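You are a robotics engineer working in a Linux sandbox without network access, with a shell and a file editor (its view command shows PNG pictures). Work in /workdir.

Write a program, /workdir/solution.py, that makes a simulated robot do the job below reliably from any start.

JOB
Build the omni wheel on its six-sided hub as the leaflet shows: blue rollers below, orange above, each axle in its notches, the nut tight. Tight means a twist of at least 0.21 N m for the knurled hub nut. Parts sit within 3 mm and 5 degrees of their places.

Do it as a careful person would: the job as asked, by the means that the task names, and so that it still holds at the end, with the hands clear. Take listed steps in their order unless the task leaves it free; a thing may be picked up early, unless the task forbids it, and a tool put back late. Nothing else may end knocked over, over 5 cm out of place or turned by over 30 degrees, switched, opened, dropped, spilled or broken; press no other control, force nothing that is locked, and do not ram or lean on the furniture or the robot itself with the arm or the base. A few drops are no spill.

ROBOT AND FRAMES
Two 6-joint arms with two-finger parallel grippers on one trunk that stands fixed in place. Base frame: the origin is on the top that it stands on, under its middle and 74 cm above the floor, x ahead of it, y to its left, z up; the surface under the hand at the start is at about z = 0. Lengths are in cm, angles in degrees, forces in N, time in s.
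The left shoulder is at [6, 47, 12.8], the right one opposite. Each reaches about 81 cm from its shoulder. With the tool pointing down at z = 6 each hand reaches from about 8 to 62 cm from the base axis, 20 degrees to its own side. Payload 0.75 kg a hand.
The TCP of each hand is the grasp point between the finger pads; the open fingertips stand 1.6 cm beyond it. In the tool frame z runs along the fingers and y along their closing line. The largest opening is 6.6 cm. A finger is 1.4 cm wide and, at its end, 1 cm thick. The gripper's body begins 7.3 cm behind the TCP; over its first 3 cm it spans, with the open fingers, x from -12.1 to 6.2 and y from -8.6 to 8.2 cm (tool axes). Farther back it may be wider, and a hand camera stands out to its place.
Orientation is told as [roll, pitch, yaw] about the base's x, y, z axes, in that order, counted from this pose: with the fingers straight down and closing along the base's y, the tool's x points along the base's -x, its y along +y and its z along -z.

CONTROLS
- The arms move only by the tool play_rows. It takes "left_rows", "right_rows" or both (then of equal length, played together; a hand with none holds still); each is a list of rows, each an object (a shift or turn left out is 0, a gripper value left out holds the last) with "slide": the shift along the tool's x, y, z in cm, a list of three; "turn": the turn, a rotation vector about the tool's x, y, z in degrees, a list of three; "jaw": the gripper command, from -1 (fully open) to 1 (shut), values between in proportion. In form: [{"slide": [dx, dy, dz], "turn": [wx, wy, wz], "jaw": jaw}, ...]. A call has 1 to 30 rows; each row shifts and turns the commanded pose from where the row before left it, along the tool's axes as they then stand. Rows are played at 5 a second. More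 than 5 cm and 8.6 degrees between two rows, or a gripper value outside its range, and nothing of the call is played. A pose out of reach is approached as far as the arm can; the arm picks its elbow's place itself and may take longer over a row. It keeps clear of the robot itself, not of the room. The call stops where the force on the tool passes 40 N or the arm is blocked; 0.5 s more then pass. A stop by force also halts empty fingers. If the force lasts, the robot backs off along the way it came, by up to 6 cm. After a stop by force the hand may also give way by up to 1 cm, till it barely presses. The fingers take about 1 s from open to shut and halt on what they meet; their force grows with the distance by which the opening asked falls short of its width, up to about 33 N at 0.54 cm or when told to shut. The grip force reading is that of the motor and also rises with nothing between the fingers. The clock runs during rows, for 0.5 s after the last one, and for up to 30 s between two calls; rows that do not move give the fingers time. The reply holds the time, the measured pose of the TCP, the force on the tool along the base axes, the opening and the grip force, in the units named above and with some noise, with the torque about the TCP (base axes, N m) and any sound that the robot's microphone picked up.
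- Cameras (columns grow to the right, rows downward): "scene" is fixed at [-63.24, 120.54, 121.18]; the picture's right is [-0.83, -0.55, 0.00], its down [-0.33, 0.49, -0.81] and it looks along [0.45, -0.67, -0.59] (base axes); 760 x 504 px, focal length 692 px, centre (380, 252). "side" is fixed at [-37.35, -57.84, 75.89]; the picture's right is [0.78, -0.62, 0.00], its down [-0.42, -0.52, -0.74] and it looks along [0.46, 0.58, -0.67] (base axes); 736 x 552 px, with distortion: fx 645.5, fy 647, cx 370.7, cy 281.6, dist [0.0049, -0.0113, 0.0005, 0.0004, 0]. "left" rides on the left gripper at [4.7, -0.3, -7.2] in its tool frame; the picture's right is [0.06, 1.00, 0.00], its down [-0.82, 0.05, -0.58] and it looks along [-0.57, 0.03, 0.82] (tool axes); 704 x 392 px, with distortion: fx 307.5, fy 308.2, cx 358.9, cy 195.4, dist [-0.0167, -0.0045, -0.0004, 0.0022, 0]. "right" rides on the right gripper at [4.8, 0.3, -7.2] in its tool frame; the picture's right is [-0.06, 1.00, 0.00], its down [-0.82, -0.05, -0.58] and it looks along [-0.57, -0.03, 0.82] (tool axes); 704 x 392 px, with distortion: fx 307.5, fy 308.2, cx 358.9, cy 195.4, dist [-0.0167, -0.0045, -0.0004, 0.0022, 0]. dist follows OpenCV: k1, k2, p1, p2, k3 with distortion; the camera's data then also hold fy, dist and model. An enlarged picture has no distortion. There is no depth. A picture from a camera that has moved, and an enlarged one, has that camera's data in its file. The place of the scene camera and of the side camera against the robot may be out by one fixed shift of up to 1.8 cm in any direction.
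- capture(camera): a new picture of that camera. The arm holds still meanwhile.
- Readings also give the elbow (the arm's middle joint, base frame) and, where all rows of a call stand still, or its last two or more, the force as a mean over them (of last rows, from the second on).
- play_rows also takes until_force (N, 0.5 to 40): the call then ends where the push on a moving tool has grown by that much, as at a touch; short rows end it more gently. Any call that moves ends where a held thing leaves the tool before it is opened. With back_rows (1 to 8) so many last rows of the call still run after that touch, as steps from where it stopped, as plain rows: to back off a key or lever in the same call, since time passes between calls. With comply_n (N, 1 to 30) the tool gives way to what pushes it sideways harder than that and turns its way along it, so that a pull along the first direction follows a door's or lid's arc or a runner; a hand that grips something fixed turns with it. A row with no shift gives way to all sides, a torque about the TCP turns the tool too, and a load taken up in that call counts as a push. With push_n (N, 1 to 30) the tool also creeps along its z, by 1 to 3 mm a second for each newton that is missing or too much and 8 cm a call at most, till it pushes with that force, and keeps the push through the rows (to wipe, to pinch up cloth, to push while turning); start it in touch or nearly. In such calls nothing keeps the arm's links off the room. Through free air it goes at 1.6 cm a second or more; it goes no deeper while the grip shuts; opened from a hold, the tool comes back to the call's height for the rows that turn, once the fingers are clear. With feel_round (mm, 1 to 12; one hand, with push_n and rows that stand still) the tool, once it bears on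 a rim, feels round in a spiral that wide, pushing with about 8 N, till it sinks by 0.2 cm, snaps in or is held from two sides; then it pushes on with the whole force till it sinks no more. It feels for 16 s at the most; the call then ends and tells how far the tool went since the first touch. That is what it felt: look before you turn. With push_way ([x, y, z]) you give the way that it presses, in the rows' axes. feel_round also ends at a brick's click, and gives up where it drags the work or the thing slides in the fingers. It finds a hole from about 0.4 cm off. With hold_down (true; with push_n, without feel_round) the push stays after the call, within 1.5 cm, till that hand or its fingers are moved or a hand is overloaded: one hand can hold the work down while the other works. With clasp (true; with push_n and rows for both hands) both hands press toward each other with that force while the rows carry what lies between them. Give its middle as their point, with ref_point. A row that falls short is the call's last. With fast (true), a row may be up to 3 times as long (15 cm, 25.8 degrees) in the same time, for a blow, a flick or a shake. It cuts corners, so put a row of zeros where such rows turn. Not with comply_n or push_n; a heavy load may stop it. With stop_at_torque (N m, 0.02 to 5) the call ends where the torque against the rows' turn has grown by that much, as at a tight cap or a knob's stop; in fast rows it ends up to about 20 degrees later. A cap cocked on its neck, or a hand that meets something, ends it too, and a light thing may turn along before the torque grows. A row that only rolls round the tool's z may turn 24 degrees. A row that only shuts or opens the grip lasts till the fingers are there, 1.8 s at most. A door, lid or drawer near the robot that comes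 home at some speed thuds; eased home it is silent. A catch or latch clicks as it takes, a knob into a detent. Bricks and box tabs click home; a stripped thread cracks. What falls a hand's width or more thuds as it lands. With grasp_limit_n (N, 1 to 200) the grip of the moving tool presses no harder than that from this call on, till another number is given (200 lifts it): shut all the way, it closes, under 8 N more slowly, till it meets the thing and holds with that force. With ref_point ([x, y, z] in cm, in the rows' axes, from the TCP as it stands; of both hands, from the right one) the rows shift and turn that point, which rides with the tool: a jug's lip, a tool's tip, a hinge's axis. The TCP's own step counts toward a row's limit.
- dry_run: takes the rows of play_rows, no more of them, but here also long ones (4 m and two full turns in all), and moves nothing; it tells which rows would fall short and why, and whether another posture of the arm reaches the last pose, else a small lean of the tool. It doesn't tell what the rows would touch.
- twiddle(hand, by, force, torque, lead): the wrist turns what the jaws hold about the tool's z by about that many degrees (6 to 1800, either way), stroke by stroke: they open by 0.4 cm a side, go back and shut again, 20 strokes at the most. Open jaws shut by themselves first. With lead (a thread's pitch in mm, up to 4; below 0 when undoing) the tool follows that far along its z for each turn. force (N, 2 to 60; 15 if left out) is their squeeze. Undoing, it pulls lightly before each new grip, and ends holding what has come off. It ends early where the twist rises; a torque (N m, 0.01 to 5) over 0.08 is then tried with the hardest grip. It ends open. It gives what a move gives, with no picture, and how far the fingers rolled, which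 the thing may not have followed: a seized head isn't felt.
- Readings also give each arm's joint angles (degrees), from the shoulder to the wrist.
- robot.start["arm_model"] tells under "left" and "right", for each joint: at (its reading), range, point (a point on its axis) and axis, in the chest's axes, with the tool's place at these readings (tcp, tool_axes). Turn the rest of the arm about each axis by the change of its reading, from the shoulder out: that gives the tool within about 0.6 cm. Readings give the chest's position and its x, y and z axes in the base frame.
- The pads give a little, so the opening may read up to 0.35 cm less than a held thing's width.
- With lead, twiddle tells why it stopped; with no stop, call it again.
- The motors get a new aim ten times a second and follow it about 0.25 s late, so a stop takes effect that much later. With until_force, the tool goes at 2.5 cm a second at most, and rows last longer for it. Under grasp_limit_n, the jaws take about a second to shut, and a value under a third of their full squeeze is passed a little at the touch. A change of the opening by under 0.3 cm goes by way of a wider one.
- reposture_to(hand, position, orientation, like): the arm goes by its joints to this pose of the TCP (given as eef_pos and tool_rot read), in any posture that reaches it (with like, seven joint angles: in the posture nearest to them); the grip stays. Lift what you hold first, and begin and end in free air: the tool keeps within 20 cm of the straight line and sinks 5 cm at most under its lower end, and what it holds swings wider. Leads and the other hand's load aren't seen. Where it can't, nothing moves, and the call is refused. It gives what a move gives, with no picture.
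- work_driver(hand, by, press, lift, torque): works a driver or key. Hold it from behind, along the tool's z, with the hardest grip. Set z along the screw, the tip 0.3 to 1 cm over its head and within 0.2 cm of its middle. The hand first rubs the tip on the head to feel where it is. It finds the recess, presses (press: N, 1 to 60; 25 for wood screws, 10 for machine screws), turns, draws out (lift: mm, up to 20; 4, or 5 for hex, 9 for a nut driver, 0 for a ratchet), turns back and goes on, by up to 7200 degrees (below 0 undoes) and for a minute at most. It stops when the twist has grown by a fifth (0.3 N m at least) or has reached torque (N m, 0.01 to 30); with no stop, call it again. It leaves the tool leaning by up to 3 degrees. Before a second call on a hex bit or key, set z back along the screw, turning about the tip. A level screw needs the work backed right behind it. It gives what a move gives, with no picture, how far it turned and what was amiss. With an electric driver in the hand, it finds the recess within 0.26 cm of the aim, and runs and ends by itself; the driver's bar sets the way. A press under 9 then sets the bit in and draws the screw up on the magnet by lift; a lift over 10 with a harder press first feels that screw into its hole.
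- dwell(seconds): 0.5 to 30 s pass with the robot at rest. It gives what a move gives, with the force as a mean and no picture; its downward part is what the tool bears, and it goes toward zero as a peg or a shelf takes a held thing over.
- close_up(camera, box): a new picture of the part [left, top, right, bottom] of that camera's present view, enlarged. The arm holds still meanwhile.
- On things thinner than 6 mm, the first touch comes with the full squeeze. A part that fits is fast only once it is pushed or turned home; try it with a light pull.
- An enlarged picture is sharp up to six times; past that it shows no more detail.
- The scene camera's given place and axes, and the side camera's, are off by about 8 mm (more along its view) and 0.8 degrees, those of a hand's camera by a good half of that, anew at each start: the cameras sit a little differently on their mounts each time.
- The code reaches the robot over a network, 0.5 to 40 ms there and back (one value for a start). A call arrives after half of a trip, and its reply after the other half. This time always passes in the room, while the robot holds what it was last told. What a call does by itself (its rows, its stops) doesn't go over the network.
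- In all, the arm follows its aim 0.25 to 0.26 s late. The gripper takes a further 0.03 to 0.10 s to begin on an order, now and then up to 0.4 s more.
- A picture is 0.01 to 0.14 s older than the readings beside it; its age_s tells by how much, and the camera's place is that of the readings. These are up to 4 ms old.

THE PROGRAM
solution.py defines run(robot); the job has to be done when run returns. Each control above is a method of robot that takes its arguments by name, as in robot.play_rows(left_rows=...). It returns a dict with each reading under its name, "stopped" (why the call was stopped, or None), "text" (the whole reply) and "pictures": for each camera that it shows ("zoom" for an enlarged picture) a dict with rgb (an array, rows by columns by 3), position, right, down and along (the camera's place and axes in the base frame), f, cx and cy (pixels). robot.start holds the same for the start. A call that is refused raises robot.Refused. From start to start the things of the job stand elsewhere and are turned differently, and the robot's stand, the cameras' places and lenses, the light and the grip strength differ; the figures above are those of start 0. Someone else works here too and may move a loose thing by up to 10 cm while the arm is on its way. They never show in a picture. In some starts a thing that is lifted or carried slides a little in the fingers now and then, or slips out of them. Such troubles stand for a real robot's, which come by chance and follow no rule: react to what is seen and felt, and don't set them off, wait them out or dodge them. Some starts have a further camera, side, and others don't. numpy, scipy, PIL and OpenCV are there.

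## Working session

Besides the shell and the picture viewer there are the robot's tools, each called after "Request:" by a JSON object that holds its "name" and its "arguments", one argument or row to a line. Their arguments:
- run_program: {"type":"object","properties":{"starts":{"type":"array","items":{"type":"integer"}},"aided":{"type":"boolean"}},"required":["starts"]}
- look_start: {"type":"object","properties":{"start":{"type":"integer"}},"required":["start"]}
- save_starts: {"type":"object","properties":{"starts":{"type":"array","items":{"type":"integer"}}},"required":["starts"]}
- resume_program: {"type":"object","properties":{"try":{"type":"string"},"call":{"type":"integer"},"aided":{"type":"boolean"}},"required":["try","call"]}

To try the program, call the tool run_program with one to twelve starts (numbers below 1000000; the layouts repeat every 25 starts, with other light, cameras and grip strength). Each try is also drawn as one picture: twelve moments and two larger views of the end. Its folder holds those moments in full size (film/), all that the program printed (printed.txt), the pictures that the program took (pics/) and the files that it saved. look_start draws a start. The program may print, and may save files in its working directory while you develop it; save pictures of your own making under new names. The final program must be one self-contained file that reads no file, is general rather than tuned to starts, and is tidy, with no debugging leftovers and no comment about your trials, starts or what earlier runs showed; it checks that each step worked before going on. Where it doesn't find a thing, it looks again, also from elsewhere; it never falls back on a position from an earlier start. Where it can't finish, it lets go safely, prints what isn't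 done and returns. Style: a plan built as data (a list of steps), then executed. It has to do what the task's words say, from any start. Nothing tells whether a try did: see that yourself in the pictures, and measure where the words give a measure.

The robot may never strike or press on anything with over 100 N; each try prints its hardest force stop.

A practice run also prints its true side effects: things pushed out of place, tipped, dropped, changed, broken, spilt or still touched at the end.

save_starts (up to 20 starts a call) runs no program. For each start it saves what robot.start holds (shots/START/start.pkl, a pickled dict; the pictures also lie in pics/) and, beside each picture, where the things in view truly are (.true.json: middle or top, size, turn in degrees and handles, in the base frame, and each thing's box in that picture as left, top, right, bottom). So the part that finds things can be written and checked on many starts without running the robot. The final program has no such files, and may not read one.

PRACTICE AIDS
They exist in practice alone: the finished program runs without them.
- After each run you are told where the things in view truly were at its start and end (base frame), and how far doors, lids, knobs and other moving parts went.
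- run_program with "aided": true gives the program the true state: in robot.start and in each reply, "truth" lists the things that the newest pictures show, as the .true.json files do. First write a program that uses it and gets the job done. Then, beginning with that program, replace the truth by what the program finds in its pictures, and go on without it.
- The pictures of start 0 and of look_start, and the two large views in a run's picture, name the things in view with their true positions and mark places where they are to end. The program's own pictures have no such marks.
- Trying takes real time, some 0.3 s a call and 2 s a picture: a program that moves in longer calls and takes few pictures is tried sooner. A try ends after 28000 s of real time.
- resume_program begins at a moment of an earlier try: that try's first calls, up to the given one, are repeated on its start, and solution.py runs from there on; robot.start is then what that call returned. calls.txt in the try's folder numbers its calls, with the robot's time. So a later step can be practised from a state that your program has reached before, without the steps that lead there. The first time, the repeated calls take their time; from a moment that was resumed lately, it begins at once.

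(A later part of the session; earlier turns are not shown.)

```bash
cd /workdir; python3 -c "
import pickle,json
for s in range(25):
    d=pickle.load(open(f'shots/{s}/start.pkl','rb'))
    t=json.load(open(f'shots/{s}/pics/000_scene.true.json'))['things']
    print(s,list(d['pictures']),d['left_eef_pos'],d['right_eef_pos'],d['chest position'], d['arm_model']['left']['point'][1],d['arm_model']['right']['point'][1], d['pictures']['scene']['position'])
    print('   ',[(x['name'][:6],x['centre'],x['yaw']) for x in t if 'roller' not in x['name']])
    print('   ',[(x['name'][:1],x['centre'][:2]) for x in t if 'roller' in x['name']], set((x['name'],tuple(x['size'])) for x in t))
"
mkdir -p v; python3 -c "
from PIL import Image
import glob
for k in range(3):
    W=Image.new('RGB',(760*3,504*3))
    for i in range(9):
        s=k*9+i
        if s<25: W.paste(Image.open(f'shots/{s}/pics/000_scene.png'),(760*(i%3),504*(i//3)))
    W.save(f'v/sc{k}.png')
"
```

```text
0 ['scene', 'right', 'left', 'side'] [39.43, 46.85, 20.17] [33.25, -38.85, 33.19] [-0.0, 0.0, 12.8] [6.0, 47.0, 0.0] [6.0, -47.0, 0.0] [-63.24 120.54 121.18]
    [('six-si', [18.5, -5.9, 3.5], -114.0), ('lower ', [14.5, 13.9, 1.2], -93.0), ('middle', [15.0, -21.1, 1.6], -93.0), ('star c', [14.5, -33.7, 0.8], -93.0)]
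    [('b', [1.6, 27.5]), ('b', [1.2, 20.5]), ('b', [0.8, 13.5]), ('b', [6.4, 27.2]), ('b', [6.0, 20.2]), ('b', [5.6, 13.2]), ('o', [1.5, -19.8]), ('o', [1.2, -26.8]), ('o', [0.8, -33.8]), ('o', [6.3, -20.0]), ('o', [6.0, -27.0]), ('o', [5.6, -34.0])] {('star cover', (10.0, 9.5, 0.8)), ('middle carrier', (10.0, 10.0, 2.4)), ('orange roller', (3.7, 2.2, 2.2)), ('six-sided hub', (5.8, 5.8, 6.9)), ('blue roller', (3.7, 2.2, 2.2)), ('lower carrier', (9.5, 10.0, 1.6))}
1 ['scene', 'right', 'left', 'side'] [28.79, -0.28, 21.57] [26.57, -40.62, 28.07] [-0.01, 0.01, 12.81] [6.0, 47.0, 0.0] [6.0, -47.0, 0.0] [ -6.4  -54.54  87.11]
    [('six-si', [20.1, -2.5, 3.5], -85.0), ('lower ', [17.1, 16.2, 1.2], -98.0), ('middle', [16.7, -17.7, 1.6], -84.0), ('star c', [18.0, -30.2, 0.8], -84.0)]
    [('b', [5.3, 30.7]), ('b', [4.4, 23.7]), ('b', [3.5, 16.8]), ('b', [10.1, 30.0]), ('b', [9.2, 23.1]), ('b', [8.2, 16.1]), ('o', [3.1, -18.4]), ('o', [3.9, -25.4]), ('o', [4.6, -32.4]), ('o', [7.9, -17.9]), ('o', [8.6, -24.9]), ('o', [9.4, -31.9])] {('star cover', (10.0, 9.5, 0.8)), ('middle carrier', (10.0, 10.0, 2.4)), ('orange roller', (3.7, 2.2, 2.2)), ('six-sided hub', (5.8, 5.8, 6.9)), ('blue roller', (3.7, 2.2, 2.2)), ('lower carrier', (9.5, 10.0, 1.6))}
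2 ['scene', 'right', 'left', 'side'] [39.41, 46.97, 20.17] [29.43, -43.59, 31.97] [0.01, 0.01, 12.82] [6.0, 47.0, 0.0] [6.0, -47.0, 0.0] [-15.12  99.98 101.74]
    [('six-si', [14.5, 0.6, 3.5], -97.0), ('lower ', [20.2, 17.3, 1.2], -81.0), ('middle', [15.4, -16.8, 1.6], -76.0), ('star c', [18.5, -29.0, 0.8], -76.0)]
    [('b', [4.7, 27.8]), ('b', [5.8, 20.9]), ('b', [6.9, 14.0]), ('b', [9.4, 28.6]), ('b', [10.6, 21.7]), ('b', [11.7, 14.8]), ('o', [2.0, -19.5]), ('o', [3.8, -26.3]), ('o', [5.5, -33.0]), ('o', [6.7, -18.3]), ('o', [8.4, -25.1]), ('o', [10.2, -31.8])] {('star cover', (10.0, 9.5, 0.8)), ('middle carrier', (10.0, 10.0, 2.4)), ('orange roller', (3.7, 2.2, 2.2)), ('six-sided hub', (5.8, 5.8, 6.9)), ('blue roller', (3.7, 2.2, 2.2)), ('lower carrier', (9.5, 10.0, 1.6))}
3 ['scene', 'right', 'left', 'side'] [39.62, 46.88, 28.37] [32.36, -43.8, 29.11] [0.01, 0.0, 12.82] [6.0, 47.0, 0.0] [6.0, -47.0, 0.0] [-18.95  58.79  91.75]
    [('six-si', [17.4, -1.0, 3.5], -77.0), ('lower ', [18.2, 21.8, 1.2], -83.0), ('middle', [16.5, -14.5, 1.6], -82.0), ('star c', [18.3, -27.0, 0.8], -82.0)]
    [('b', [3.1, 32.8]), ('b', [4.0, 25.9]), ('b', [4.9, 18.9]), ('b', [7.9, 33.4]), ('b', [8.8, 26.5]), ('b', [9.7, 19.5]), ('o', [3.0, -15.8]), ('o', [4.0, -22.7]), ('o', [5.0, -29.6]), ('o', [7.7, -15.1]), ('o', [8.7, -22.0]), ('o', [9.7, -29.0])] {('star cover', (10.0, 9.5, 0.8)), ('middle carrier', (10.0, 10.0, 2.4)), ('orange roller', (3.7, 2.2, 2.2)), ('six-sided hub', (5.8, 5.8, 6.9)), ('blue roller', (3.7, 2.2, 2.2)), ('lower carrier', (9.5, 10.0, 1.6))}
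4 ['scene', 'right', 'left', 'side'] [39.56, 46.91, 25.41] [32.98, -40.31, 26.16] [0.01, -0.0, 12.79] [6.0, 47.0, 0.0] [6.0, -47.0, 0.0] [-61.61 -57.01 108.49]
    [('six-si', [12.7, 2.8, 3.5], -85.0), ('lower ', [16.1, 21.7, 1.2], -87.0), ('middle', [17.3, -14.5, 1.6], -78.0), ('star c', [20.0, -26.8, 0.8], -78.0)]
    [('b', [1.9, 33.8]), ('b', [2.2, 26.8]), ('b', [2.6, 19.8]), ('b', [6.7, 34.0]), ('b', [7.0, 27.0]), ('b', [7.4, 20.0]), ('o', [3.9, -16.7]), ('o', [5.4, -23.5]), ('o', [6.9, -30.3]), ('o', [8.6, -15.6]), ('o', [10.1, -22.5]), ('o', [11.5, -29.3])] {('star cover', (10.0, 9.5, 0.8)), ('middle carrier', (10.0, 10.0, 2.4)), ('orange roller', (3.7, 2.2, 2.2)), ('six-sided hub', (5.8, 5.8, 6.9)), ('blue roller', (3.7, 2.2, 2.2)), ('lower carrier', (9.5, 10.0, 1.6))}
5 ['scene', 'right', 'left', 'side'] [39.56, 46.9, 25.33] [27.72, -34.55, 26.04] [-0.01, 0.01, 12.78] [6.0, 47.0, 0.0] [6.0, -47.0, 0.0] [-14.37  62.21  89.99]
    [('six-si', [12.9, 0.9, 3.5], -100.0), ('lower ', [19.4, 20.4, 1.2], -87.0), ('middle', [18.0, -17.8, 1.6], -96.0), ('star c', [16.6, -30.4, 0.8], -96.0)]
    [('b', [5.2, 32.5]), ('b', [5.6, 25.5]), ('b', [5.9, 18.5]), ('b', [10.0, 32.8]), ('b', [10.4, 25.8]), ('b', [10.7, 18.8]), ('o', [4.5, -15.7]), ('o', [3.8, -22.7]), ('o', [3.0, -29.6]), ('o', [9.3, -16.2]), ('o', [8.6, -23.2]), ('o', [7.8, -30.1])] {('star cover', (10.0, 9.5, 0.8)), ('middle carrier', (10.0, 10.0, 2.4)), ('orange roller', (3.7, 2.2, 2.2)), ('six-sided hub', (5.8, 5.8, 6.9)), ('blue roller', (3.7, 2.2, 2.2)), ('lower carrier', (9.5, 10.0, 1.6))}
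6 ['scene', 'right', 'left', 'side'] [39.52, 46.95, 24.28] [35.77, -37.82, 25.0] [-0.0, -0.0, 12.79] [6.0, 47.0, 0.0] [6.0, -47.0, 0.0] [-20.79  62.58  87.09]
    [('six-si', [13.7, 2.4, 3.5], -90.0), ('lower ', [17.6, 15.9, 1.2], -99.0), ('middle', [16.8, -14.1, 1.6], -91.0), ('star c', [16.6, -26.7, 0.8], -91.0)]
    [('b', [6.2, 30.7]), ('b', [5.1, 23.8]), ('b', [3.9, 16.9]), ('b', [10.9, 29.9]), ('b', [9.8, 23.0]), ('b', [8.7, 16.1]), ('o', [3.3, -13.1]), ('o', [3.1, -20.1]), ('o', [3.0, -27.1]), ('o', [8.1, -13.2]), ('o', [7.9, -20.2]), ('o', [7.8, -27.2])] {('star cover', (10.0, 9.5, 0.8)), ('middle carrier', (10.0, 10.0, 2.4)), ('orange roller', (3.7, 2.2, 2.2)), ('six-sided hub', (5.8, 5.8, 6.9)), ('blue roller', (3.7, 2.2, 2.2)), ('lower carrier', (9.5, 10.0, 1.6))}
7 ['scene', 'right', 'left', 'side'] [39.62, 46.79, 28.0] [36.99, -42.37, 28.57] [-0.01, -0.01, 12.81] [6.0, 47.0, 0.0] [6.0, -47.0, 0.0] [-57.26  93.43  87.52]
    [('six-si', [20.3, 0.8, 3.5], -113.0), ('lower ', [15.5, 16.8, 1.2], -105.0), ('middle', [18.2, -16.3, 1.6], -96.0), ('star c', [16.8, -28.8, 0.8], -96.0)]
    [('b', [5.6, 32.7]), ('b', [3.9, 25.9]), ('b', [2.1, 19.1]), ('b', [10.3, 31.5]), ('b', [8.5, 24.7]), ('b', [6.7, 17.9]), ('o', [4.7, -14.1]), ('o', [3.9, -21.0]), ('o', [3.2, -28.0]), ('o', [9.5, -14.6]), ('o', [8.7, -21.6]), ('o', [7.9, -28.5])] {('star cover', (10.0, 9.5, 0.8)), ('middle carrier', (10.0, 10.0, 2.4)), ('orange roller', (3.7, 2.2, 2.2)), ('six-sided hub', (5.8, 5.8, 6.9)), ('blue roller', (3.7, 2.2, 2.2)), ('lower carrier', (9.5, 10.0, 1.6))}
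8 ['scene', 'right', 'left', 'side'] [39.44, 46.87, 20.2] [35.07, -43.68, 31.8] [-0.0, -0.02, 12.8] [6.0, 47.0, 0.0] [6.0, -47.0, 0.0] [-25.48 -58.88  84.69]
    [('six-si', [19.1, -0.9, 3.5], -94.0), ('lower ', [17.9, 16.6, 1.2], -102.0), ('middle', [17.8, -13.9, 1.6], -86.0), ('star c', [18.7, -26.5, 0.8], -86.0)]
    [('b', [7.2, 31.9]), ('b', [5.8, 25.1]), ('b', [4.3, 18.2]), ('b', [11.9, 30.9]), ('b', [10.5, 24.1]), ('b', [9.0, 17.2]), ('o', [4.2, -14.2]), ('o', [4.7, -21.1]), ('o', [5.2, -28.1]), ('o', [9.0, -13.8]), ('o', [9.5, -20.8]), ('o', [10.0, -27.8])] {('star cover', (10.0, 9.5, 0.8)), ('middle carrier', (10.0, 10.0, 2.4)), ('orange roller', (3.7, 2.2, 2.2)), ('six-sided hub', (5.8, 5.8, 6.9)), ('blue roller', (3.7, 2.2, 2.2)), ('lower carrier', (9.5, 10.0, 1.6))}
9 ['scene', 'right', 'left', 'side'] [39.47, 46.89, 21.07] [42.14, -38.24, 21.76] [-0.0, 0.01, 12.81] [6.0, 47.0, 0.0] [6.0, -47.0, 0.0] [-27.06  54.3   88.64]
    [('six-si', [20.2, 3.7, 3.5], -75.0), ('lower ', [15.5, 17.2, 1.2], -90.0), ('middle', [19.2, -12.7, 1.6], -86.0), ('star c', [20.1, -25.3, 0.8], -86.0)]
    [('b', [1.9, 30.1]), ('b', [1.9, 23.1]), ('b', [1.9, 16.1]), ('b', [6.7, 30.0]), ('b', [6.7, 23.0]), ('b', [6.7, 16.0]), ('o', [5.6, -12.9]), ('o', [6.1, -19.9]), ('o', [6.6, -26.9]), ('o', [10.4, -12.6]), ('o', [10.9, -19.6]), ('o', [11.4, -26.6])] {('star cover', (10.0, 9.5, 0.8)), ('middle carrier', (10.0, 10.0, 2.4)), ('orange roller', (3.7, 2.2, 2.2)), ('six-sided hub', (5.8, 5.8, 6.9)), ('blue roller', (3.7, 2.2, 2.2)), ('lower carrier', (9.5, 10.0, 1.6))}
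10 ['scene', 'right', 'left', 'side'] [39.46, 47.02, 20.19] [28.75, -30.43, 32.8] [-0.01, -0.01, 12.78] [6.0, 47.0, 0.0] [6.0, -47.0, 0.0] [-24.58 -43.8   90.91]
    [('six-si', [17.5, -0.9, 3.5], -86.0), ('lower ', [20.6, 15.8, 1.2], -85.0), ('middle', [17.7, -18.1, 1.6], -93.0), ('star c', [17.0, -30.7, 0.8], -93.0)]
    [('b', [5.9, 27.3]), ('b', [6.5, 20.4]), ('b', [7.1, 13.4]), ('b', [10.7, 27.8]), ('b', [11.3, 20.8]), ('b', [11.9, 13.8]), ('o', [4.1, -16.6]), ('o', [3.7, -23.6]), ('o', [3.3, -30.6]), ('o', [8.9, -16.9]), ('o', [8.5, -23.9]), ('o', [8.1, -30.9])] {('star cover', (10.0, 9.5, 0.8)), ('middle carrier', (10.0, 10.0, 2.4)), ('orange roller', (3.7, 2.2, 2.2)), ('six-sided hub', (5.8, 5.8, 6.9)), ('blue roller', (3.7, 2.2, 2.2)), ('lower carrier', (9.5, 10.0, 1.6))}
11 ['scene', 'right', 'left', 'side'] [39.61, 46.84, 28.27] [38.21, -42.15, 28.95] [0.01, 0.01, 12.81] [6.0, 47.0, 0.0] [6.0, -47.0, 0.0] [-23.06  52.77  93.63]
    [('six-si', [16.7, 2.9, 3.5], -115.0), ('lower ', [19.8, 21.3, 1.2], -74.0), ('middle', [19.9, -16.1, 1.6], -92.0), ('star c', [19.3, -28.7, 0.8], -92.0)]
    [('b', [3.2, 29.9]), ('b', [5.1, 23.1]), ('b', [7.1, 16.4]), ('b', [7.8, 31.2]), ('b', [9.8, 24.5]), ('b', [11.7, 17.7]), ('o', [6.3, -14.8]), ('o', [6.0, -21.8]), ('o', [5.7, -28.8]), ('o', [11.1, -15.0]), ('o', [10.8, -22.0]), ('o', [10.5, -29.0])] {('star cover', (10.0, 9.5, 0.8)), ('middle carrier', (10.0, 10.0, 2.4)), ('orange roller', (3.7, 2.2, 2.2)), ('six-sided hub', (5.8, 5.8, 6.9)), ('blue roller', (3.7, 2.2, 2.2)), ('lower carrier', (9.5, 10.0, 1.6))}
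12 ['scene', 'right', 'left', 'side'] [28.77, -0.27, 21.56] [27.13, -31.91, 30.74] [0.01, 0.01, 12.8] [6.0, 47.0, 0.0] [6.0, -47.0, 0.0] [-24.83 -40.44  81.73]
    [('six-si', [20.3, -2.2, 3.5], -79.0), ('lower ', [20.4, 16.6, 1.2], -88.0), ('middle', [17.0, -16.2, 1.6], -81.0), ('star c', [19.0, -28.7, 0.8], -81.0)]
    [('b', [6.4, 28.9]), ('b', [6.6, 22.0]), ('b', [6.9, 15.0]), ('b', [11.2, 29.1]), ('b', [11.4, 22.1]), ('b', [11.7, 15.1]), ('o', [3.5, -17.7]), ('o', [4.6, -24.6]), ('o', [5.7, -31.5]), ('o', [8.2, -16.9]), ('o', [9.3, -23.9]), ('o', [10.5, -30.8])] {('star cover', (10.0, 9.5, 0.8)), ('middle carrier', (10.0, 10.0, 2.4)), ('orange roller', (3.7, 2.2, 2.2)), ('six-sided hub', (5.8, 5.8, 6.9)), ('blue roller', (3.7, 2.2, 2.2)), ('lower carrier', (9.5, 10.0, 1.6))}
13 ['scene', 'right', 'left', 'side'] [39.44, 46.83, 20.2] [28.56, -30.65, 34.92] [0.01, -0.0, 12.8] [6.0, 47.0, 0.0] [6.0, -47.0, 0.0] [-20.38 -47.22  93.11]
    [('six-si', [17.7, -1.1, 3.5], -99.0), ('lower ', [17.4, 16.7, 1.2], -100.0), ('middle', [14.8, -20.1, 1.6], -90.0), ('star c', [14.9, -32.7, 0.8], -90.0)]
    [('b', [6.2, 31.7]), ('b', [5.0, 24.8]), ('b', [3.8, 17.9]), ('b', [10.9, 30.8]), ('b', [9.7, 23.9]), ('b', [8.5, 17.0]), ('o', [1.2, -19.5]), ('o', [1.2, -26.5]), ('o', [1.3, -33.5]), ('o', [6.0, -19.4]), ('o', [6.0, -26.4]), ('o', [6.1, -33.4])] {('star cover', (10.0, 9.5, 0.8)), ('middle carrier', (10.0, 10.0, 2.4)), ('orange roller', (3.7, 2.2, 2.2)), ('six-sided hub', (5.8, 5.8, 6.9)), ('blue roller', (3.7, 2.2, 2.2)), ('lower carrier', (9.5, 10.0, 1.6))}
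14 ['scene', 'right', 'left', 'side'] [39.57, 46.87, 26.69] [28.48, -41.09, 27.32] [0.02, -0.0, 12.81] [6.0, 47.0, 0.0] [6.0, -47.0, 0.0] [-22.37  60.61  86.57]
    [('six-si', [18.1, -1.6, 3.5], -102.0), ('lower ', [17.6, 17.1, 1.2], -99.0), ('middle', [16.7, -16.6, 1.6], -74.0), ('star c', [20.2, -28.7, 0.8], -74.0)]
    [('b', [6.2, 31.9]), ('b', [5.1, 25.0]), ('b', [4.0, 18.1]), ('b', [10.9, 31.2]), ('b', [9.8, 24.2]), ('b', [8.8, 17.3]), ('o', [3.4, -19.7]), ('o', [5.4, -26.4]), ('o', [7.3, -33.1]), ('o', [8.1, -18.3]), ('o', [10.0, -25.1]), ('o', [12.0, -31.8])] {('star cover', (10.0, 9.5, 0.8)), ('middle carrier', (10.0, 10.0, 2.4)), ('orange roller', (3.7, 2.2, 2.2)), ('six-sided hub', (5.8, 5.8, 6.9)), ('blue roller', (3.7, 2.2, 2.2)), ('lower carrier', (9.5, 10.0, 1.6))}
15 ['scene', 'right', 'left', 'side'] [39.6, 46.89, 27.2] [31.04, -31.95, 27.7] [0.0, -0.0, 12.78] [6.0, 47.0, 0.0] [6.0, -47.0, 0.0] [-15.53 -51.16  85.48]
    [('six-si', [20.2, 1.0, 3.5], -112.0), ('lower ', [17.9, 18.9, 1.2], -77.0), ('middle', [19.4, -14.0, 1.6], -95.0), ('star c', [18.3, -26.6, 0.8], -95.0)]
    [('b', [1.8, 28.4]), ('b', [3.3, 21.6]), ('b', [4.9, 14.7]), ('b', [6.4, 29.5]), ('b', [8.0, 22.6]), ('b', [9.6, 15.8]), ('o', [6.0, -12.1]), ('o', [5.3, -19.1]), ('o', [4.7, -26.1]), ('o', [10.7, -12.5]), ('o', [10.1, -19.5]), ('o', [9.5, -26.5])] {('star cover', (10.0, 9.5, 0.8)), ('middle carrier', (10.0, 10.0, 2.4)), ('orange roller', (3.7, 2.2, 2.2)), ('six-sided hub', (5.8, 5.8, 6.9)), ('blue roller', (3.7, 2.2, 2.2)), ('lower carrier', (9.5, 10.0, 1.6))}
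16 ['scene', 'right', 'left', 'side'] [39.55, 47.14, 24.71] [32.41, -45.8, 25.41] [0.01, -0.01, 12.79] [6.0, 47.0, 0.0] [6.0, -47.0, 0.0] [-14.38  58.21  93.79]
    [('six-si', [20.8, 1.8, 3.5], -63.0), ('lower ', [15.1, 20.7, 1.2], -87.0), ('middle', [18.1, -15.2, 1.6], -87.0), ('star c', [18.7, -27.8, 0.8], -87.0)]
    [('b', [1.0, 32.9]), ('b', [1.3, 25.9]), ('b', [1.6, 18.9]), ('b', [5.8, 33.1]), ('b', [6.1, 26.1]), ('b', [6.4, 19.1]), ('o', [4.5, -15.1]), ('o', [4.8, -22.1]), ('o', [5.1, -29.1]), ('o', [9.3, -14.9]), ('o', [9.6, -21.9]), ('o', [9.9, -28.9])] {('star cover', (10.0, 9.5, 0.8)), ('middle carrier', (10.0, 10.0, 2.4)), ('orange roller', (3.7, 2.2, 2.2)), ('six-sided hub', (5.8, 5.8, 6.9)), ('blue roller', (3.7, 2.2, 2.2)), ('lower carrier', (9.5, 10.0, 1.6))}
17 ['scene', 'right', 'left', 'side'] [39.64, 46.87, 29.41] [35.98, -37.35, 30.14] [-0.0, -0.01, 12.8] [6.0, 47.0, 0.0] [6.0, -47.0, 0.0] [-34.51  80.6  114.52]
    [('six-si', [14.5, -2.6, 3.5], -68.0), ('lower ', [15.3, 16.5, 1.2], -97.0), ('middle', [17.9, -16.9, 1.6], -89.0), ('star c', [18.2, -29.5, 0.8], -89.0)]
    [('b', [3.4, 30.9]), ('b', [2.5, 24.0]), ('b', [1.7, 17.0]), ('b', [8.2, 30.3]), ('b', [7.3, 23.4]), ('b', [6.4, 16.4]), ('o', [4.3, -16.5]), ('o', [4.5, -23.5]), ('o', [4.6, -30.5]), ('o', [9.1, -16.4]), ('o', [9.3, -23.4]), ('o', [9.4, -30.4])] {('star cover', (10.0, 9.5, 0.8)), ('middle carrier', (10.0, 10.0, 2.4)), ('orange roller', (3.7, 2.2, 2.2)), ('six-sided hub', (5.8, 5.8, 6.9)), ('blue roller', (3.7, 2.2, 2.2)), ('lower carrier', (9.5, 10.0, 1.6))}
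18 ['scene', 'right', 'left', 'side'] [39.46, 46.97, 20.22] [27.92, -38.09, 33.93] [-0.0, 0.02, 12.81] [6.0, 47.0, 0.0] [6.0, -47.0, 0.0] [ -9.17 -51.63  92.48]
    [('six-si', [15.5, -2.9, 3.5], -80.0), ('lower ', [19.2, 17.0, 1.2], -77.0), ('middle', [18.8, -21.1, 1.6], -92.0), ('star c', [18.4, -33.7, 0.8], -92.0)]
    [('b', [3.0, 26.4]), ('b', [4.6, 19.6]), ('b', [6.2, 12.7]), ('b', [7.7, 27.5]), ('b', [9.3, 20.7]), ('b', [10.9, 13.8]), ('o', [5.2, -20.0]), ('o', [5.0, -27.0]), ('o', [4.8, -34.0]), ('o', [10.0, -20.1]), ('o', [9.8, -27.1]), ('o', [9.6, -34.1])] {('star cover', (10.0, 9.5, 0.8)), ('middle carrier', (10.0, 10.0, 2.4)), ('orange roller', (3.7, 2.2, 2.2)), ('six-sided hub', (5.8, 5.8, 6.9)), ('blue roller', (3.7, 2.2, 2.2)), ('lower carrier', (9.5, 10.0, 1.6))}
19 ['scene', 'right', 'left', 'side'] [39.46, 46.86, 23.49] [27.95, -40.59, 24.14] [0.0, 0.0, 12.8] [6.0, 47.0, 0.0] [6.0, -47.0, 0.0] [-16.99 -52.14  91.36]
    [('six-si', [15.2, -1.6, 3.5], -66.0), ('lower ', [19.1, 17.1, 1.2], -88.0), ('middle', [19.0, -17.9, 1.6], -87.0), ('star c', [19.6, -30.4, 0.8], -87.0)]
    [('b', [4.9, 29.3]), ('b', [5.2, 22.3]), ('b', [5.5, 15.3]), ('b', [9.7, 29.5]), ('b', [10.0, 22.5]), ('b', [10.3, 15.5]), ('o', [5.4, -17.8]), ('o', [5.7, -24.8]), ('o', [6.1, -31.8]), ('o', [10.2, -17.6]), ('o', [10.5, -24.6]), ('o', [10.9, -31.6])] {('star cover', (10.0, 9.5, 0.8)), ('middle carrier', (10.0, 10.0, 2.4)), ('orange roller', (3.7, 2.2, 2.2)), ('six-sided hub', (5.8, 5.8, 6.9)), ('blue roller', (3.7, 2.2, 2.2)), ('lower carrier', (9.5, 10.0, 1.6))}
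20 ['scene', 'right', 'left', 'side'] [39.63, 46.86, 28.4] [31.59, -41.26, 29.17] [0.0, -0.01, 12.81] [6.0, 47.0, 0.0] [6.0, -47.0, 0.0] [-24.36  68.08  80.53]
    [('six-si', [17.9, -3.1, 3.5], -87.0), ('lower ', [19.4, 14.6, 1.2], -91.0), ('middle', [20.5, -20.3, 1.6], -100.0), ('star c', [18.4, -32.8, 0.8], -100.0)]
    [('b', [6.1, 27.6]), ('b', [5.9, 20.6]), ('b', [5.8, 13.6]), ('b', [10.9, 27.5]), ('b', [10.7, 20.5]), ('b', [10.6, 13.5]), ('o', [7.2, -17.4]), ('o', [6.0, -24.3]), ('o', [4.9, -31.2]), ('o', [12.0, -18.2]), ('o', [10.8, -25.1]), ('o', [9.6, -32.0])] {('star cover', (10.0, 9.5, 0.8)), ('middle carrier', (10.0, 10.0, 2.4)), ('orange roller', (3.7, 2.2, 2.2)), ('six-sided hub', (5.8, 5.8, 6.9)), ('blue roller', (3.7, 2.2, 2.2)), ('lower carrier', (9.5, 10.0, 1.6))}
21 ['scene', 'right', 'left', 'side'] [28.79, -0.51, 21.55] [31.44, -48.73, 31.34] [0.01, 0.02, 12.83] [6.0, 47.0, 0.0] [6.0, -47.0, 0.0] [-43.78 -69.55  66.35]
    [('six-si', [15.4, -0.9, 3.5], -63.0), ('lower ', [18.2, 18.7, 1.2], -85.0), ('middle', [17.3, -16.2, 1.6], -88.0), ('star c', [17.7, -28.8, 0.8], -88.0), ('knurle', [17.2, 30.3, 1.1], -85.0)]
    [('b', [3.6, 30.3]), ('b', [4.2, 23.3]), ('b', [4.8, 16.4]), ('b', [8.3, 30.7]), ('b', [8.9, 23.7]), ('o', [3.6, -16.0]), ('o', [3.9, -23.0]), ('o', [4.1, -29.9]), ('o', [8.4, -15.8]), ('o', [8.7, -22.8]), ('o', [8.9, -29.8])] {('star cover', (10.0, 9.5, 0.8)), ('middle carrier', (10.0, 10.0, 2.4)), ('orange roller', (3.7, 2.2, 2.2)), ('six-sided hub', (5.8, 5.8, 6.9)), ('blue roller', (3.7, 2.2, 2.2)), ('lower carrier', (9.5, 10.0, 1.6)), ('knurled hub nut', (3.2, 3.2, 1.4))}
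22 ['scene', 'right', 'left', 'side'] [39.5, 46.84, 23.87] [28.41, -35.35, 24.62] [-0.0, 0.01, 12.8] [6.0, 47.0, 0.0] [6.0, -47.0, 0.0] [-16.18 -44.    95.95]
    [('six-si', [19.6, -0.3, 3.5], -74.0), ('lower ', [20.4, 17.6, 1.2], -86.0), ('middle', [14.4, -18.6, 1.6], -90.0), ('star c', [14.4, -31.2, 0.8], -90.0)]
    [('b', [5.9, 29.5]), ('b', [6.4, 22.5]), ('b', [6.9, 15.5]), ('b', [10.7, 29.8]), ('b', [11.2, 22.8]), ('b', [11.7, 15.8]), ('o', [0.8, -17.9]), ('o', [0.8, -24.9]), ('o', [0.8, -31.9]), ('o', [5.6, -17.9]), ('o', [5.6, -24.9]), ('o', [5.6, -31.9])] {('star cover', (10.0, 9.5, 0.8)), ('middle carrier', (10.0, 10.0, 2.4)), ('orange roller', (3.7, 2.2, 2.2)), ('six-sided hub', (5.8, 5.8, 6.9)), ('blue roller', (3.7, 2.2, 2.2)), ('lower carrier', (9.5, 10.0, 1.6))}
23 ['scene', 'right', 'left', 'side'] [39.43, 46.83, 23.5] [29.31, -36.61, 24.25] [-0.0, 0.01, 12.8] [6.0, 47.0, 0.0] [6.0, -47.0, 0.0] [-45.16  66.92  66.17]
    [('six-si', [18.0, 0.0, 3.5], -64.0), ('lower ', [19.5, 16.2, 1.2], -90.0), ('middle', [14.9, -17.3, 1.6], -86.0), ('star c', [15.7, -29.9, 0.8], -86.0)]
    [('b', [6.0, 29.0]), ('b', [5.9, 22.0]), ('b', [5.9, 15.0]), ('b', [10.8, 29.0]), ('b', [10.7, 22.0]), ('b', [10.7, 15.0]), ('o', [1.3, -17.5]), ('o', [1.7, -24.5]), ('o', [2.1, -31.5]), ('o', [6.0, -17.2]), ('o', [6.5, -24.2]), ('o', [6.9, -31.1])] {('star cover', (10.0, 9.5, 0.8)), ('middle carrier', (10.0, 10.0, 2.4)), ('orange roller', (3.7, 2.2, 2.2)), ('six-sided hub', (5.8, 5.8, 6.9)), ('blue roller', (3.7, 2.2, 2.2)), ('lower carrier', (9.5, 10.0, 1.6))}
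24 ['scene', 'right', 'left', 'side'] [28.66, 1.87, 21.58] [40.92, -37.49, 26.35] [0.01, -0.0, 12.8] [6.0, 47.0, 0.0] [6.0, -47.0, 0.0] [-11.53 -62.42  81.02]
    [('six-si', [19.6, 2.1, 3.5], -100.0), ('lower ', [15.7, 18.0, 1.2], -103.0), ('middle', [19.8, -13.3, 1.6], -94.0), ('star c', [18.9, -25.9, 0.8], -94.0)]
    [('b', [5.3, 33.5]), ('b', [3.8, 26.7]), ('b', [2.2, 19.9]), ('b', [10.0, 32.5]), ('b', [8.5, 25.6]), ('b', [6.9, 18.8]), ('o', [6.3, -11.7]), ('o', [5.8, -18.7]), ('o', [5.3, -25.7]), ('o', [11.0, -12.1]), ('o', [10.6, -19.0]), ('o', [10.1, -26.0])] {('star cover', (10.0, 9.5, 0.8)), ('middle carrier', (10.0, 10.0, 2.4)), ('orange roller', (3.7, 2.2, 2.2)), ('six-sided hub', (5.8, 5.8, 6.9)), ('blue roller', (3.7, 2.2, 2.2)), ('lower carrier', (9.5, 10.0, 1.6))}
```

View /workdir/v/sc0.png

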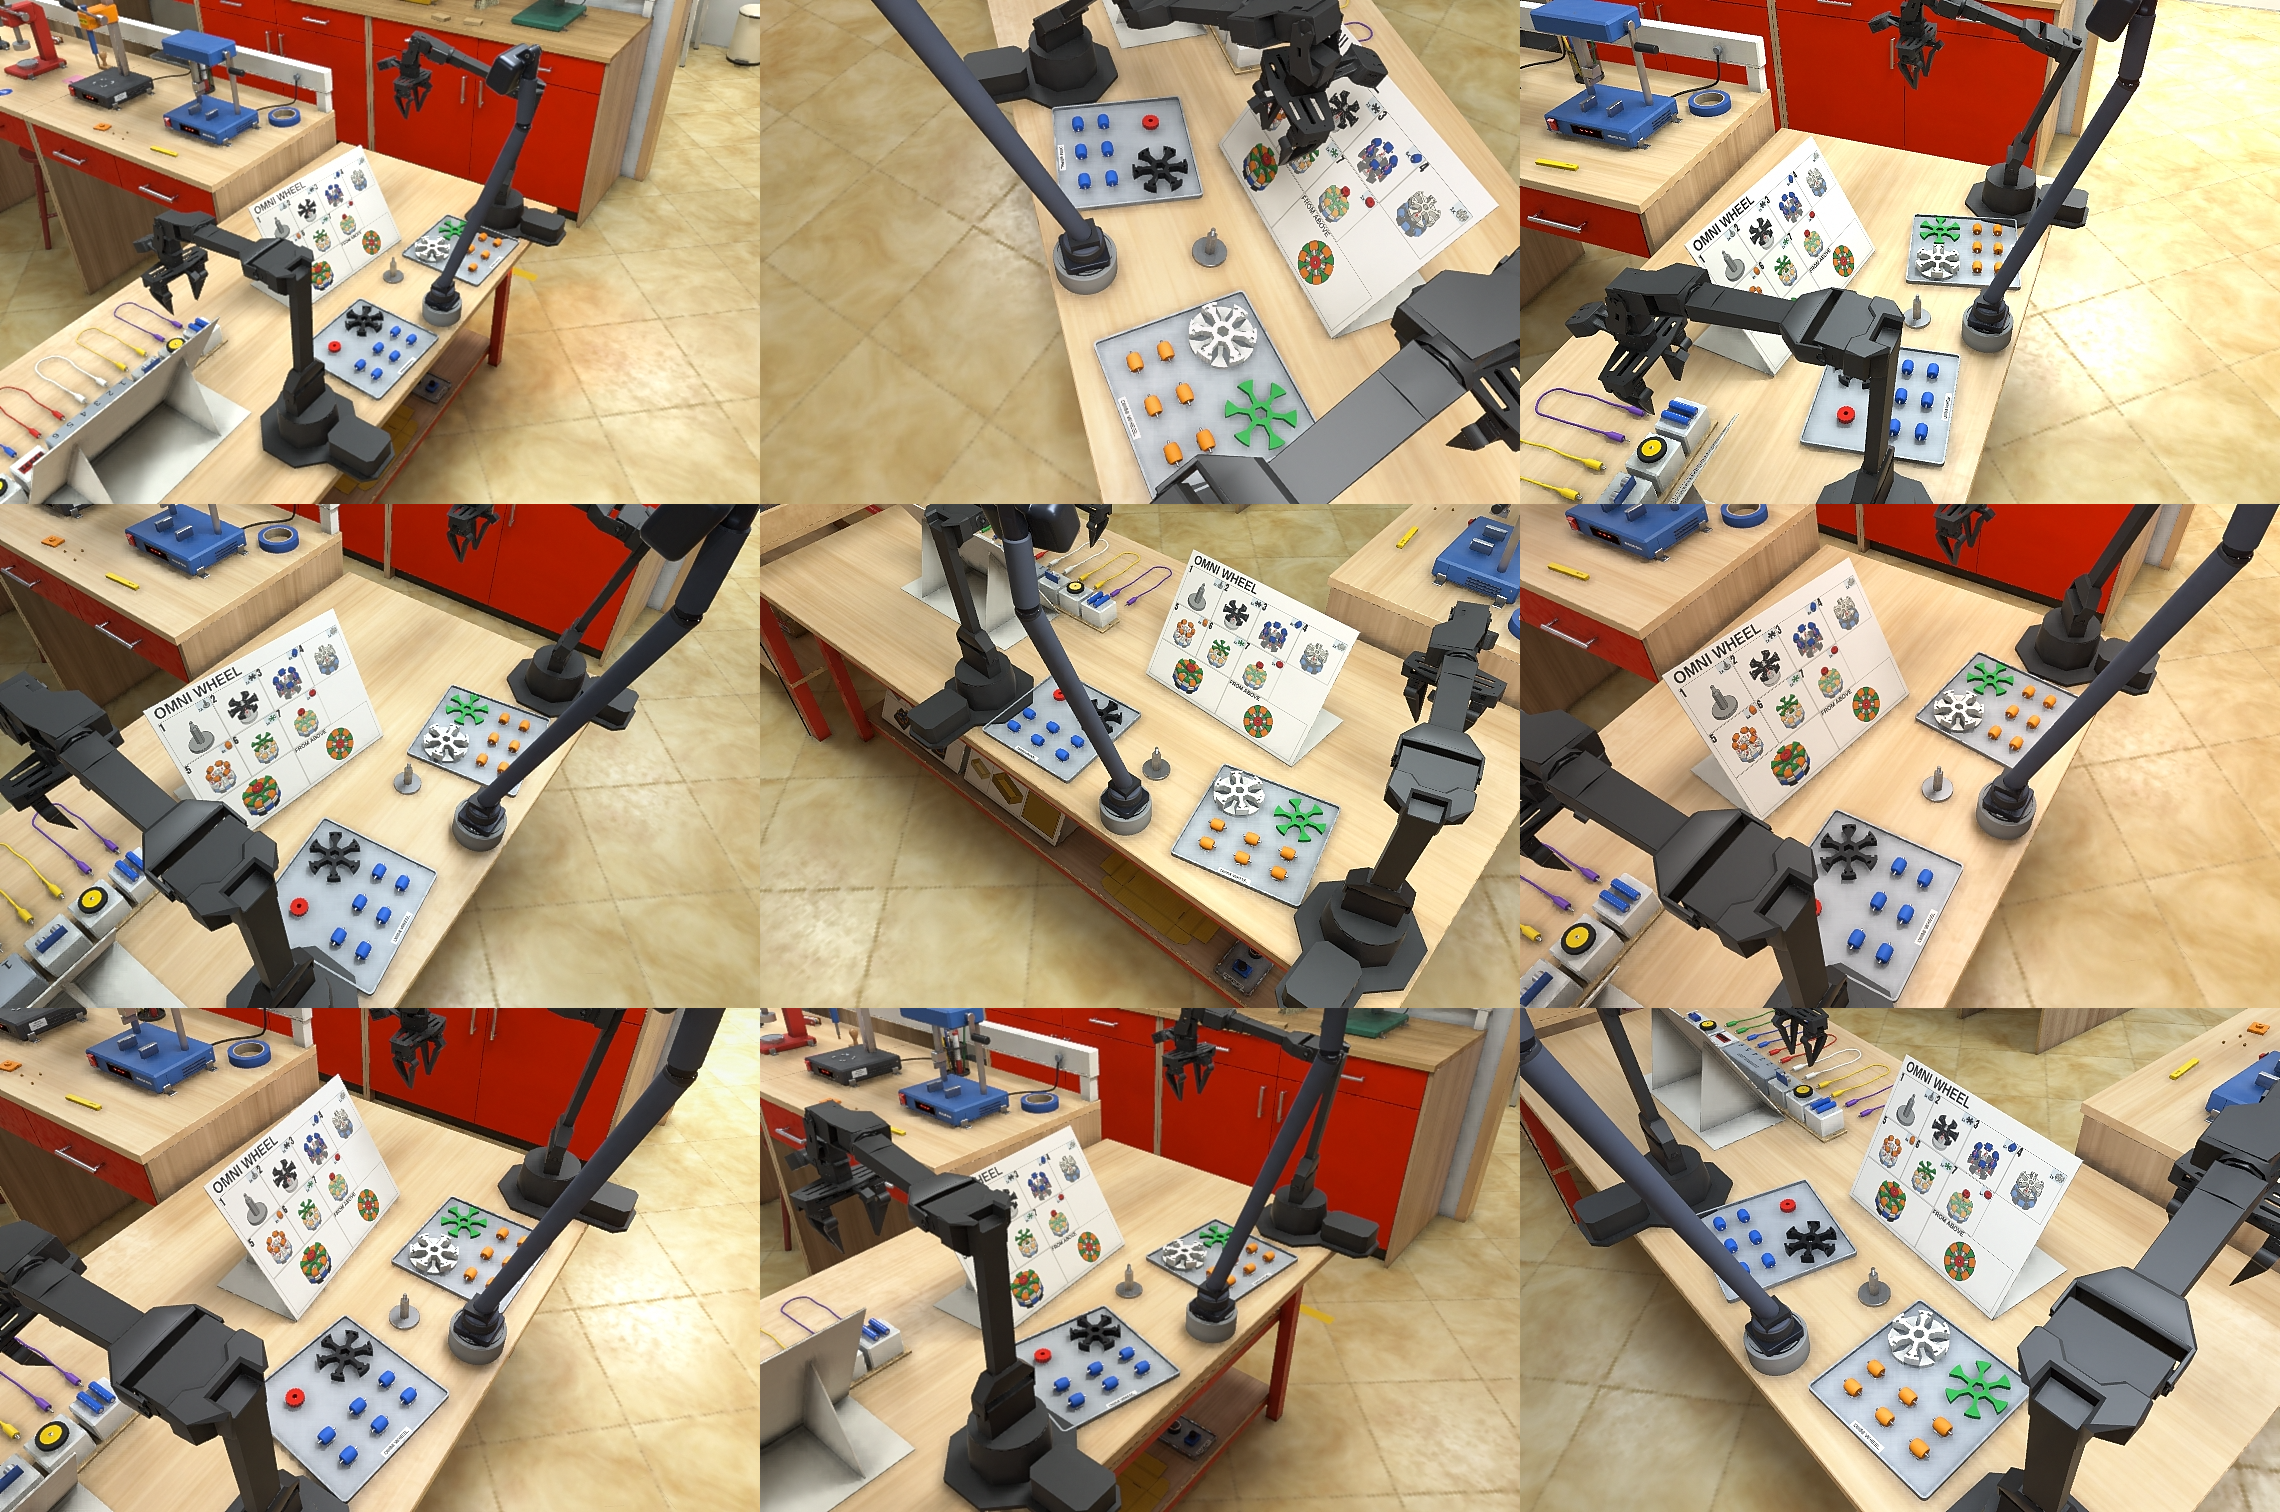

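```bash
cd /workdir; cat > solution.py <<'E'
import numpy as np
from PIL import Image
def run(robot):
    def cu(name,cam,box):
        r=robot.close_up(camera=cam,box=box)
        p=r['pictures']['zoom']
        print(name,{k:(v if k!='rgb' else v.shape) for k,v in p.items()}, r['clock'], list(r['pictures']))
        Image.fromarray(p['rgb']).save(name+'.png')
    cu('leaf','side',[390,60,670,350])
    cu('leaf1','side',[420,90,540,190])
    cu('leaf2','side',[510,130,640,240])
    cu('leaf3','side',[410,150,540,260])
    cu('leaf4','side',[460,230,560,320])
    cu('hub','side',[400,275,480,335])
    cu('mid','side',[445,340,535,415])
    cu('star','side',[510,400,600,475])
    cu('low','side',[295,215,385,290])
    cu('rol','side',[425,415,505,475])
    r=robot.dwell(seconds=0.5)
    print(r.keys()); print(r['text'])
    print([a for a in dir(robot) if not a.startswith('_')])
E
```

```text
(no output)
```

Request:
{"name": "run_program", "arguments": {
  "starts": [0]
}}

```text
start 0: the program crashed; ended at 0 s after 1 calls; force stops 0; side effects: none; picture: runs/003_start0/film.png
truly, at the start (base frame, cm): six-sided hub middle [18.5, -5.9, 3.5], turned -114.0 degrees; lower carrier middle [14.5, 13.9, 1.2], turned -93.0 degrees; middle carrier middle [15.0, -21.1, 1.6], turned -93.0 degrees; star cover middle [14.5, -33.7, 0.8], turned -93.0 degrees; blue roller middle [1.6, 27.5, 1.5], turned -93.0 degrees; blue roller middle [1.2, 20.5, 1.5], turned -93.0 degrees; blue roller middle [0.8, 13.5, 1.5], turned -93.0 degrees; blue roller middle [6.4, 27.2, 1.5], turned -93.0 degrees; blue roller middle [6.0, 20.2, 1.5], turned -93.0 degrees; blue roller middle [5.6, 13.2, 1.5], turned -93.0 degrees; orange roller middle [1.5, -19.8,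 1.5], turned -93.0 degrees; orange roller middle [1.2, -26.8, 1.5], turned -93.0 degrees; orange roller middle [0.8, -33.8, 1.5], turned -93.0 degrees; orange roller middle [6.3, -20.0, 1.5], turned -93.0 degrees; orange roller middle [6.0, -27.0, 1.5], turned -93.0 degrees; orange roller middle [5.6, -34.0, 1.5], turned -93.0 degrees
truly, at the end (base frame, cm): six-sided hub middle [18.5, -5.9, 3.5], turned -114.0 degrees; lower carrier middle [14.5, 13.9, 1.2], turned -93.0 degrees; middle carrier middle [15.0, -21.1, 1.6], turned -93.0 degrees; star cover middle [14.5, -33.7, 0.8], turned -93.0 degrees; blue roller middle [1.6, 27.5, 1.5], turned -93.0 degrees; blue roller middle [1.2, 20.5, 1.5], turned -93.0 degrees; blue roller middle [0.8, 13.5, 1.5], turned -93.0 degrees; blue roller middle [6.4, 27.2, 1.5], turned -93.0 degrees; blue roller middle [6.0, 20.2, 1.5], turned -93.0 degrees; blue roller middle [5.6, 13.2, 1.5], turned -93.0 degrees; orange roller middle [1.5, -19.8, 1.5], turned -93.0 degrees; orange roller middle [1.2, -26.8, 1.5], turned -93.0 degrees; orange roller middle [0.8, -33.8, 1.5], turned -93.0 degrees; orange roller middle [6.3, -20.0, 1.5], turned -93.0 degrees; orange roller middle [6.0, -27.0, 1.5], turned -93.0 degrees; orange roller middle [5.6, -34.0, 1.5], turned -93.0 degrees
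Traceback (most recent call last):
  File "solution.py", line 9, in run
    cu('leaf','side',[390,60,670,350])
    ~~^^^^^^^^^^^^^^^^^^^^^^^^^^^^^^^^
  File "solution.py", line 7, in cu
    print(name,{k:(v if k!='rgb' else v.shape) for k,v in p.items()}, r['clock'], list(r['pictures']))
                                                                      ~^^^^^^^^^
KeyError: 'clock'
```

```bash
cd /workdir; sed -i "s/, r\['clock'\], list(r\['pictures'\]))/, list(r), r['text'])/" solution.py; ls runs runs/*
```

```text
runs:
003_start0

runs/003_start0:
calls.txt
film
film.png
pics
printed.txt
solution.py
```

Request:
{"name": "run_program", "arguments": {
  "starts": [0]
}}

```text
start 0: the program ran to its end; ended at 3 s after 11 calls; force stops 0; side effects: none; picture: runs/004_start0/film.png
truly, at the start (base frame, cm): six-sided hub middle [18.5, -5.9, 3.5], turned -114.0 degrees; lower carrier middle [14.5, 13.9, 1.2], turned -93.0 degrees; middle carrier middle [15.0, -21.1, 1.6], turned -93.0 degrees; star cover middle [14.5, -33.7, 0.8], turned -93.0 degrees; blue roller middle [1.6, 27.5, 1.5], turned -93.0 degrees; blue roller middle [1.2, 20.5, 1.5], turned -93.0 degrees; blue roller middle [0.8, 13.5, 1.5], turned -93.0 degrees; blue roller middle [6.4, 27.2, 1.5], turned -93.0 degrees; blue roller middle [6.0, 20.2, 1.5], turned -93.0 degrees; blue roller middle [5.6, 13.2, 1.5], turned -93.0 degrees; orange roller middle [1.5, -19.8, 1.5], turned -93.0 degrees; orange roller middle [1.2, -26.8, 1.5], turned -93.0 degrees; orange roller middle [0.8, -33.8, 1.5], turned -93.0 degrees; orange roller middle [6.3, -20.0, 1.5], turned -93.0 degrees; orange roller middle [6.0, -27.0, 1.5], turned -93.0 degrees; orange roller middle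 [5.6, -34.0, 1.5], turned -93.0 degrees
truly, at the end (base frame, cm): six-sided hub middle [18.5, -5.9, 3.5], turned -114.0 degrees; lower carrier middle [14.5, 13.9, 1.2], turned -93.0 degrees; middle carrier middle [15.0, -21.1, 1.6], turned -93.0 degrees; star cover middle [14.5, -33.7, 0.8], turned -93.0 degrees; blue roller middle [1.6, 27.5, 1.5], turned -93.0 degrees; blue roller middle [1.2, 20.5, 1.5], turned -93.0 degrees; blue roller middle [0.8, 13.5, 1.5], turned -93.0 degrees; blue roller middle [6.4, 27.2, 1.5], turned -93.0 degrees; blue roller middle [6.0, 20.2, 1.5], turned -93.0 degrees; blue roller middle [5.6, 13.2, 1.5], turned -93.0 degrees; orange roller middle [1.5, -19.8, 1.5], turned -93.0 degrees; orange roller middle [1.2, -26.8, 1.5], turned -93.0 degrees; orange roller middle [0.8, -33.8, 1.5], turned -93.0 degrees; orange roller middle [6.3, -20.0, 1.5], turned -93.0 degrees; orange roller middle [6.0, -27.0, 1.5], turned -93.0 degrees; orange roller middle [5.6, -34.0, 1.5], turned -93.0 degrees
stopped', 'text', '7.36 times; it has an f, cx and cy of its own', 'pictures'] 7.36 times; it has an f, cx and cy of its own
star {'position': array([-37.35, -57.84,  75.89]), 'right': array([ 0.7827, -0.6224,  0.    ]), 'down': array([-0.417 , -0.5245, -0.7423]), 'along': array([ 0.462 ,  0.581 , -0.6701]), 'f': 4751.2, 'cx': -986.7, 'cy': -868.1, 'age_s': 0.037, 'rgb': (550, 736, 3)} ['stopped', 'text', '7.36 times; it has an f, cx and cy of its own', 'pictures'] 7.36 times; it has an f, cx and cy of its own
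low {'position': array([-37.35, -57.84,  75.89]), 'right': array([ 0.7827, -0.6224,  0.    ]), 'down': array([-0.417 , -0.5245, -0.7423]), 'along': array([ 0.462 ,  0.581 , -0.6701]), 'f': 4746.0, 'cx': 593.5, 'cy': 488.4, 'age_s': 0.045, 'rgb': (550, 736, 3)} ['stopped', 'text', '7.35 times; it has an f, cx and cy of its own', 'pictures'] 7.35 times; it has an f, cx and cy of its own
rol {'position': array([-37.35, -57.84,  75.89]), 'right': array([ 0.7827, -0.6224,  0.    ]), 'down': array([-0.417 , -0.5245, -0.7423]), 'along': array([ 0.462 ,  0.581 , -0.6701]), 'f': 5939.0, 'cx': -499.1, 'cy': -1223.5, 'age_s': 0.043, 'rgb': (550, 736, 3)} ['stopped', 'text', '9.20 times; it has an f, cx and cy of its own', 'pictures'] 9.20 times; it has an f, cx and cy of its own
dict_keys(['stopped', 'text', 'clock', 'left_eef_pos', 'left_tool_rot', 'left_wrist_force', 'left_mean force', 'left_moment', 'left_gripper_width', 'left_gripper_force', 'left_joint angles', 'left_elbow', 'right_eef_pos', 'right_tool_rot', 'right_wrist_force', 'right_mean force', 'right_moment', 'right_gripper_width', 'right_gripper_force', 'right_joint angles', 'right_elbow', 'chest position', 'chest axes', 'pictures'])
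clock: 3.4
left_eef_pos: [39.43, 46.85, 20.17]
left_tool_rot: [-0.1, 1.2, -0.5]
left_wrist_force: [0.4, 1.0, -0.2]
left_mean force: [0.49, 0.4, 0.19]
left_moment: [-0.03, 0.05, -0.06]
left_gripper_width: 6.62
left_gripper_force: 0.0
left_joint angles: [0.2, -3.7, 0.0, 99.4, 0.1, 85.5, -0.3]
left_elbow: [10.02, 47.15, 43.28]
right_eef_pos: [33.24, -38.81, 33.21]
right_tool_rot: [-0.2, 1.0, -0.1]
right_wrist_force: [-0.3, -0.3, -1.6]
right_mean force: [-1.25, -0.28, -1.45]
right_moment: [-0.04, -0.12, -0.03]
right_gripper_width: 6.59
right_gripper_force: 0.0
right_joint angles: [16.7, -10.4, 0.0, 81.4, 0.1, 110.1, 16.7]
right_elbow: [6.58, -46.91, 43.49]
chest position: [-0.0, 0.0, 12.8]
chest axes: [[1.0, 0.0, 0.0], [0.0, 1.0, 0.0], [0.0, 0.0, 1.0]]
['Refused', 'start']
```

```bash
cd /workdir; ls runs/004_start0 runs/004_start0/pics; cat runs/004_start0/calls.txt; cat > mont.py <<'E'
import sys
from PIL import Image
out=sys.argv[1]; n=int(sys.argv[2]); fs=sys.argv[3:]
ims=[Image.open(f).convert('RGB') for f in fs]
w=max(i.width for i in ims);h=max(i.height for i in ims)
W=Image.new('RGB',(w*n,h*((len(ims)+n-1)//n)))
for k,i in enumerate(ims): W.paste(i,(w*(k%n),h*(k//n)))
W.save(out)
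E
cd runs/004_start0; python3 ../../mont.py ../../v/a.png 2 leaf1.png leaf2.png leaf3.png leaf4.png; python3 ../../mont.py ../../v/b.png 2 hub.png mid.png star.png low.png rol.png leaf.png
```

```text
runs/004_start0:
calls.txt
film
film.png
hub.png
leaf.png
leaf1.png
leaf2.png
leaf3.png
leaf4.png
low.png
mid.png
pics
printed.txt
rol.png
solution.py
star.png

runs/004_start0/pics:
000_left.json
000_left.png
000_right.json
000_right.png
000_scene.json
000_scene.png
000_side.json
000_side.png
001_zoom.json
001_zoom.png
002_zoom.json
002_zoom.png
003_zoom.json
003_zoom.png
004_zoom.json
004_zoom.png
005_zoom.json
005_zoom.png
006_zoom.json
006_zoom.png
007_zoom.json
007_zoom.png
008_zoom.json
008_zoom.png
009_zoom.json
009_zoom.png
010_zoom.json
010_zoom.png
1 0.1 s close_up
2 0.3 s close_up
3 0.5 s close_up
4 0.7 s close_up
5 1.0 s close_up
6 1.2 s close_up
7 1.4 s close_up
8 1.7 s close_up
9 1.9 s close_up
10 2.1 s close_up
11 3.4 s dwell
```

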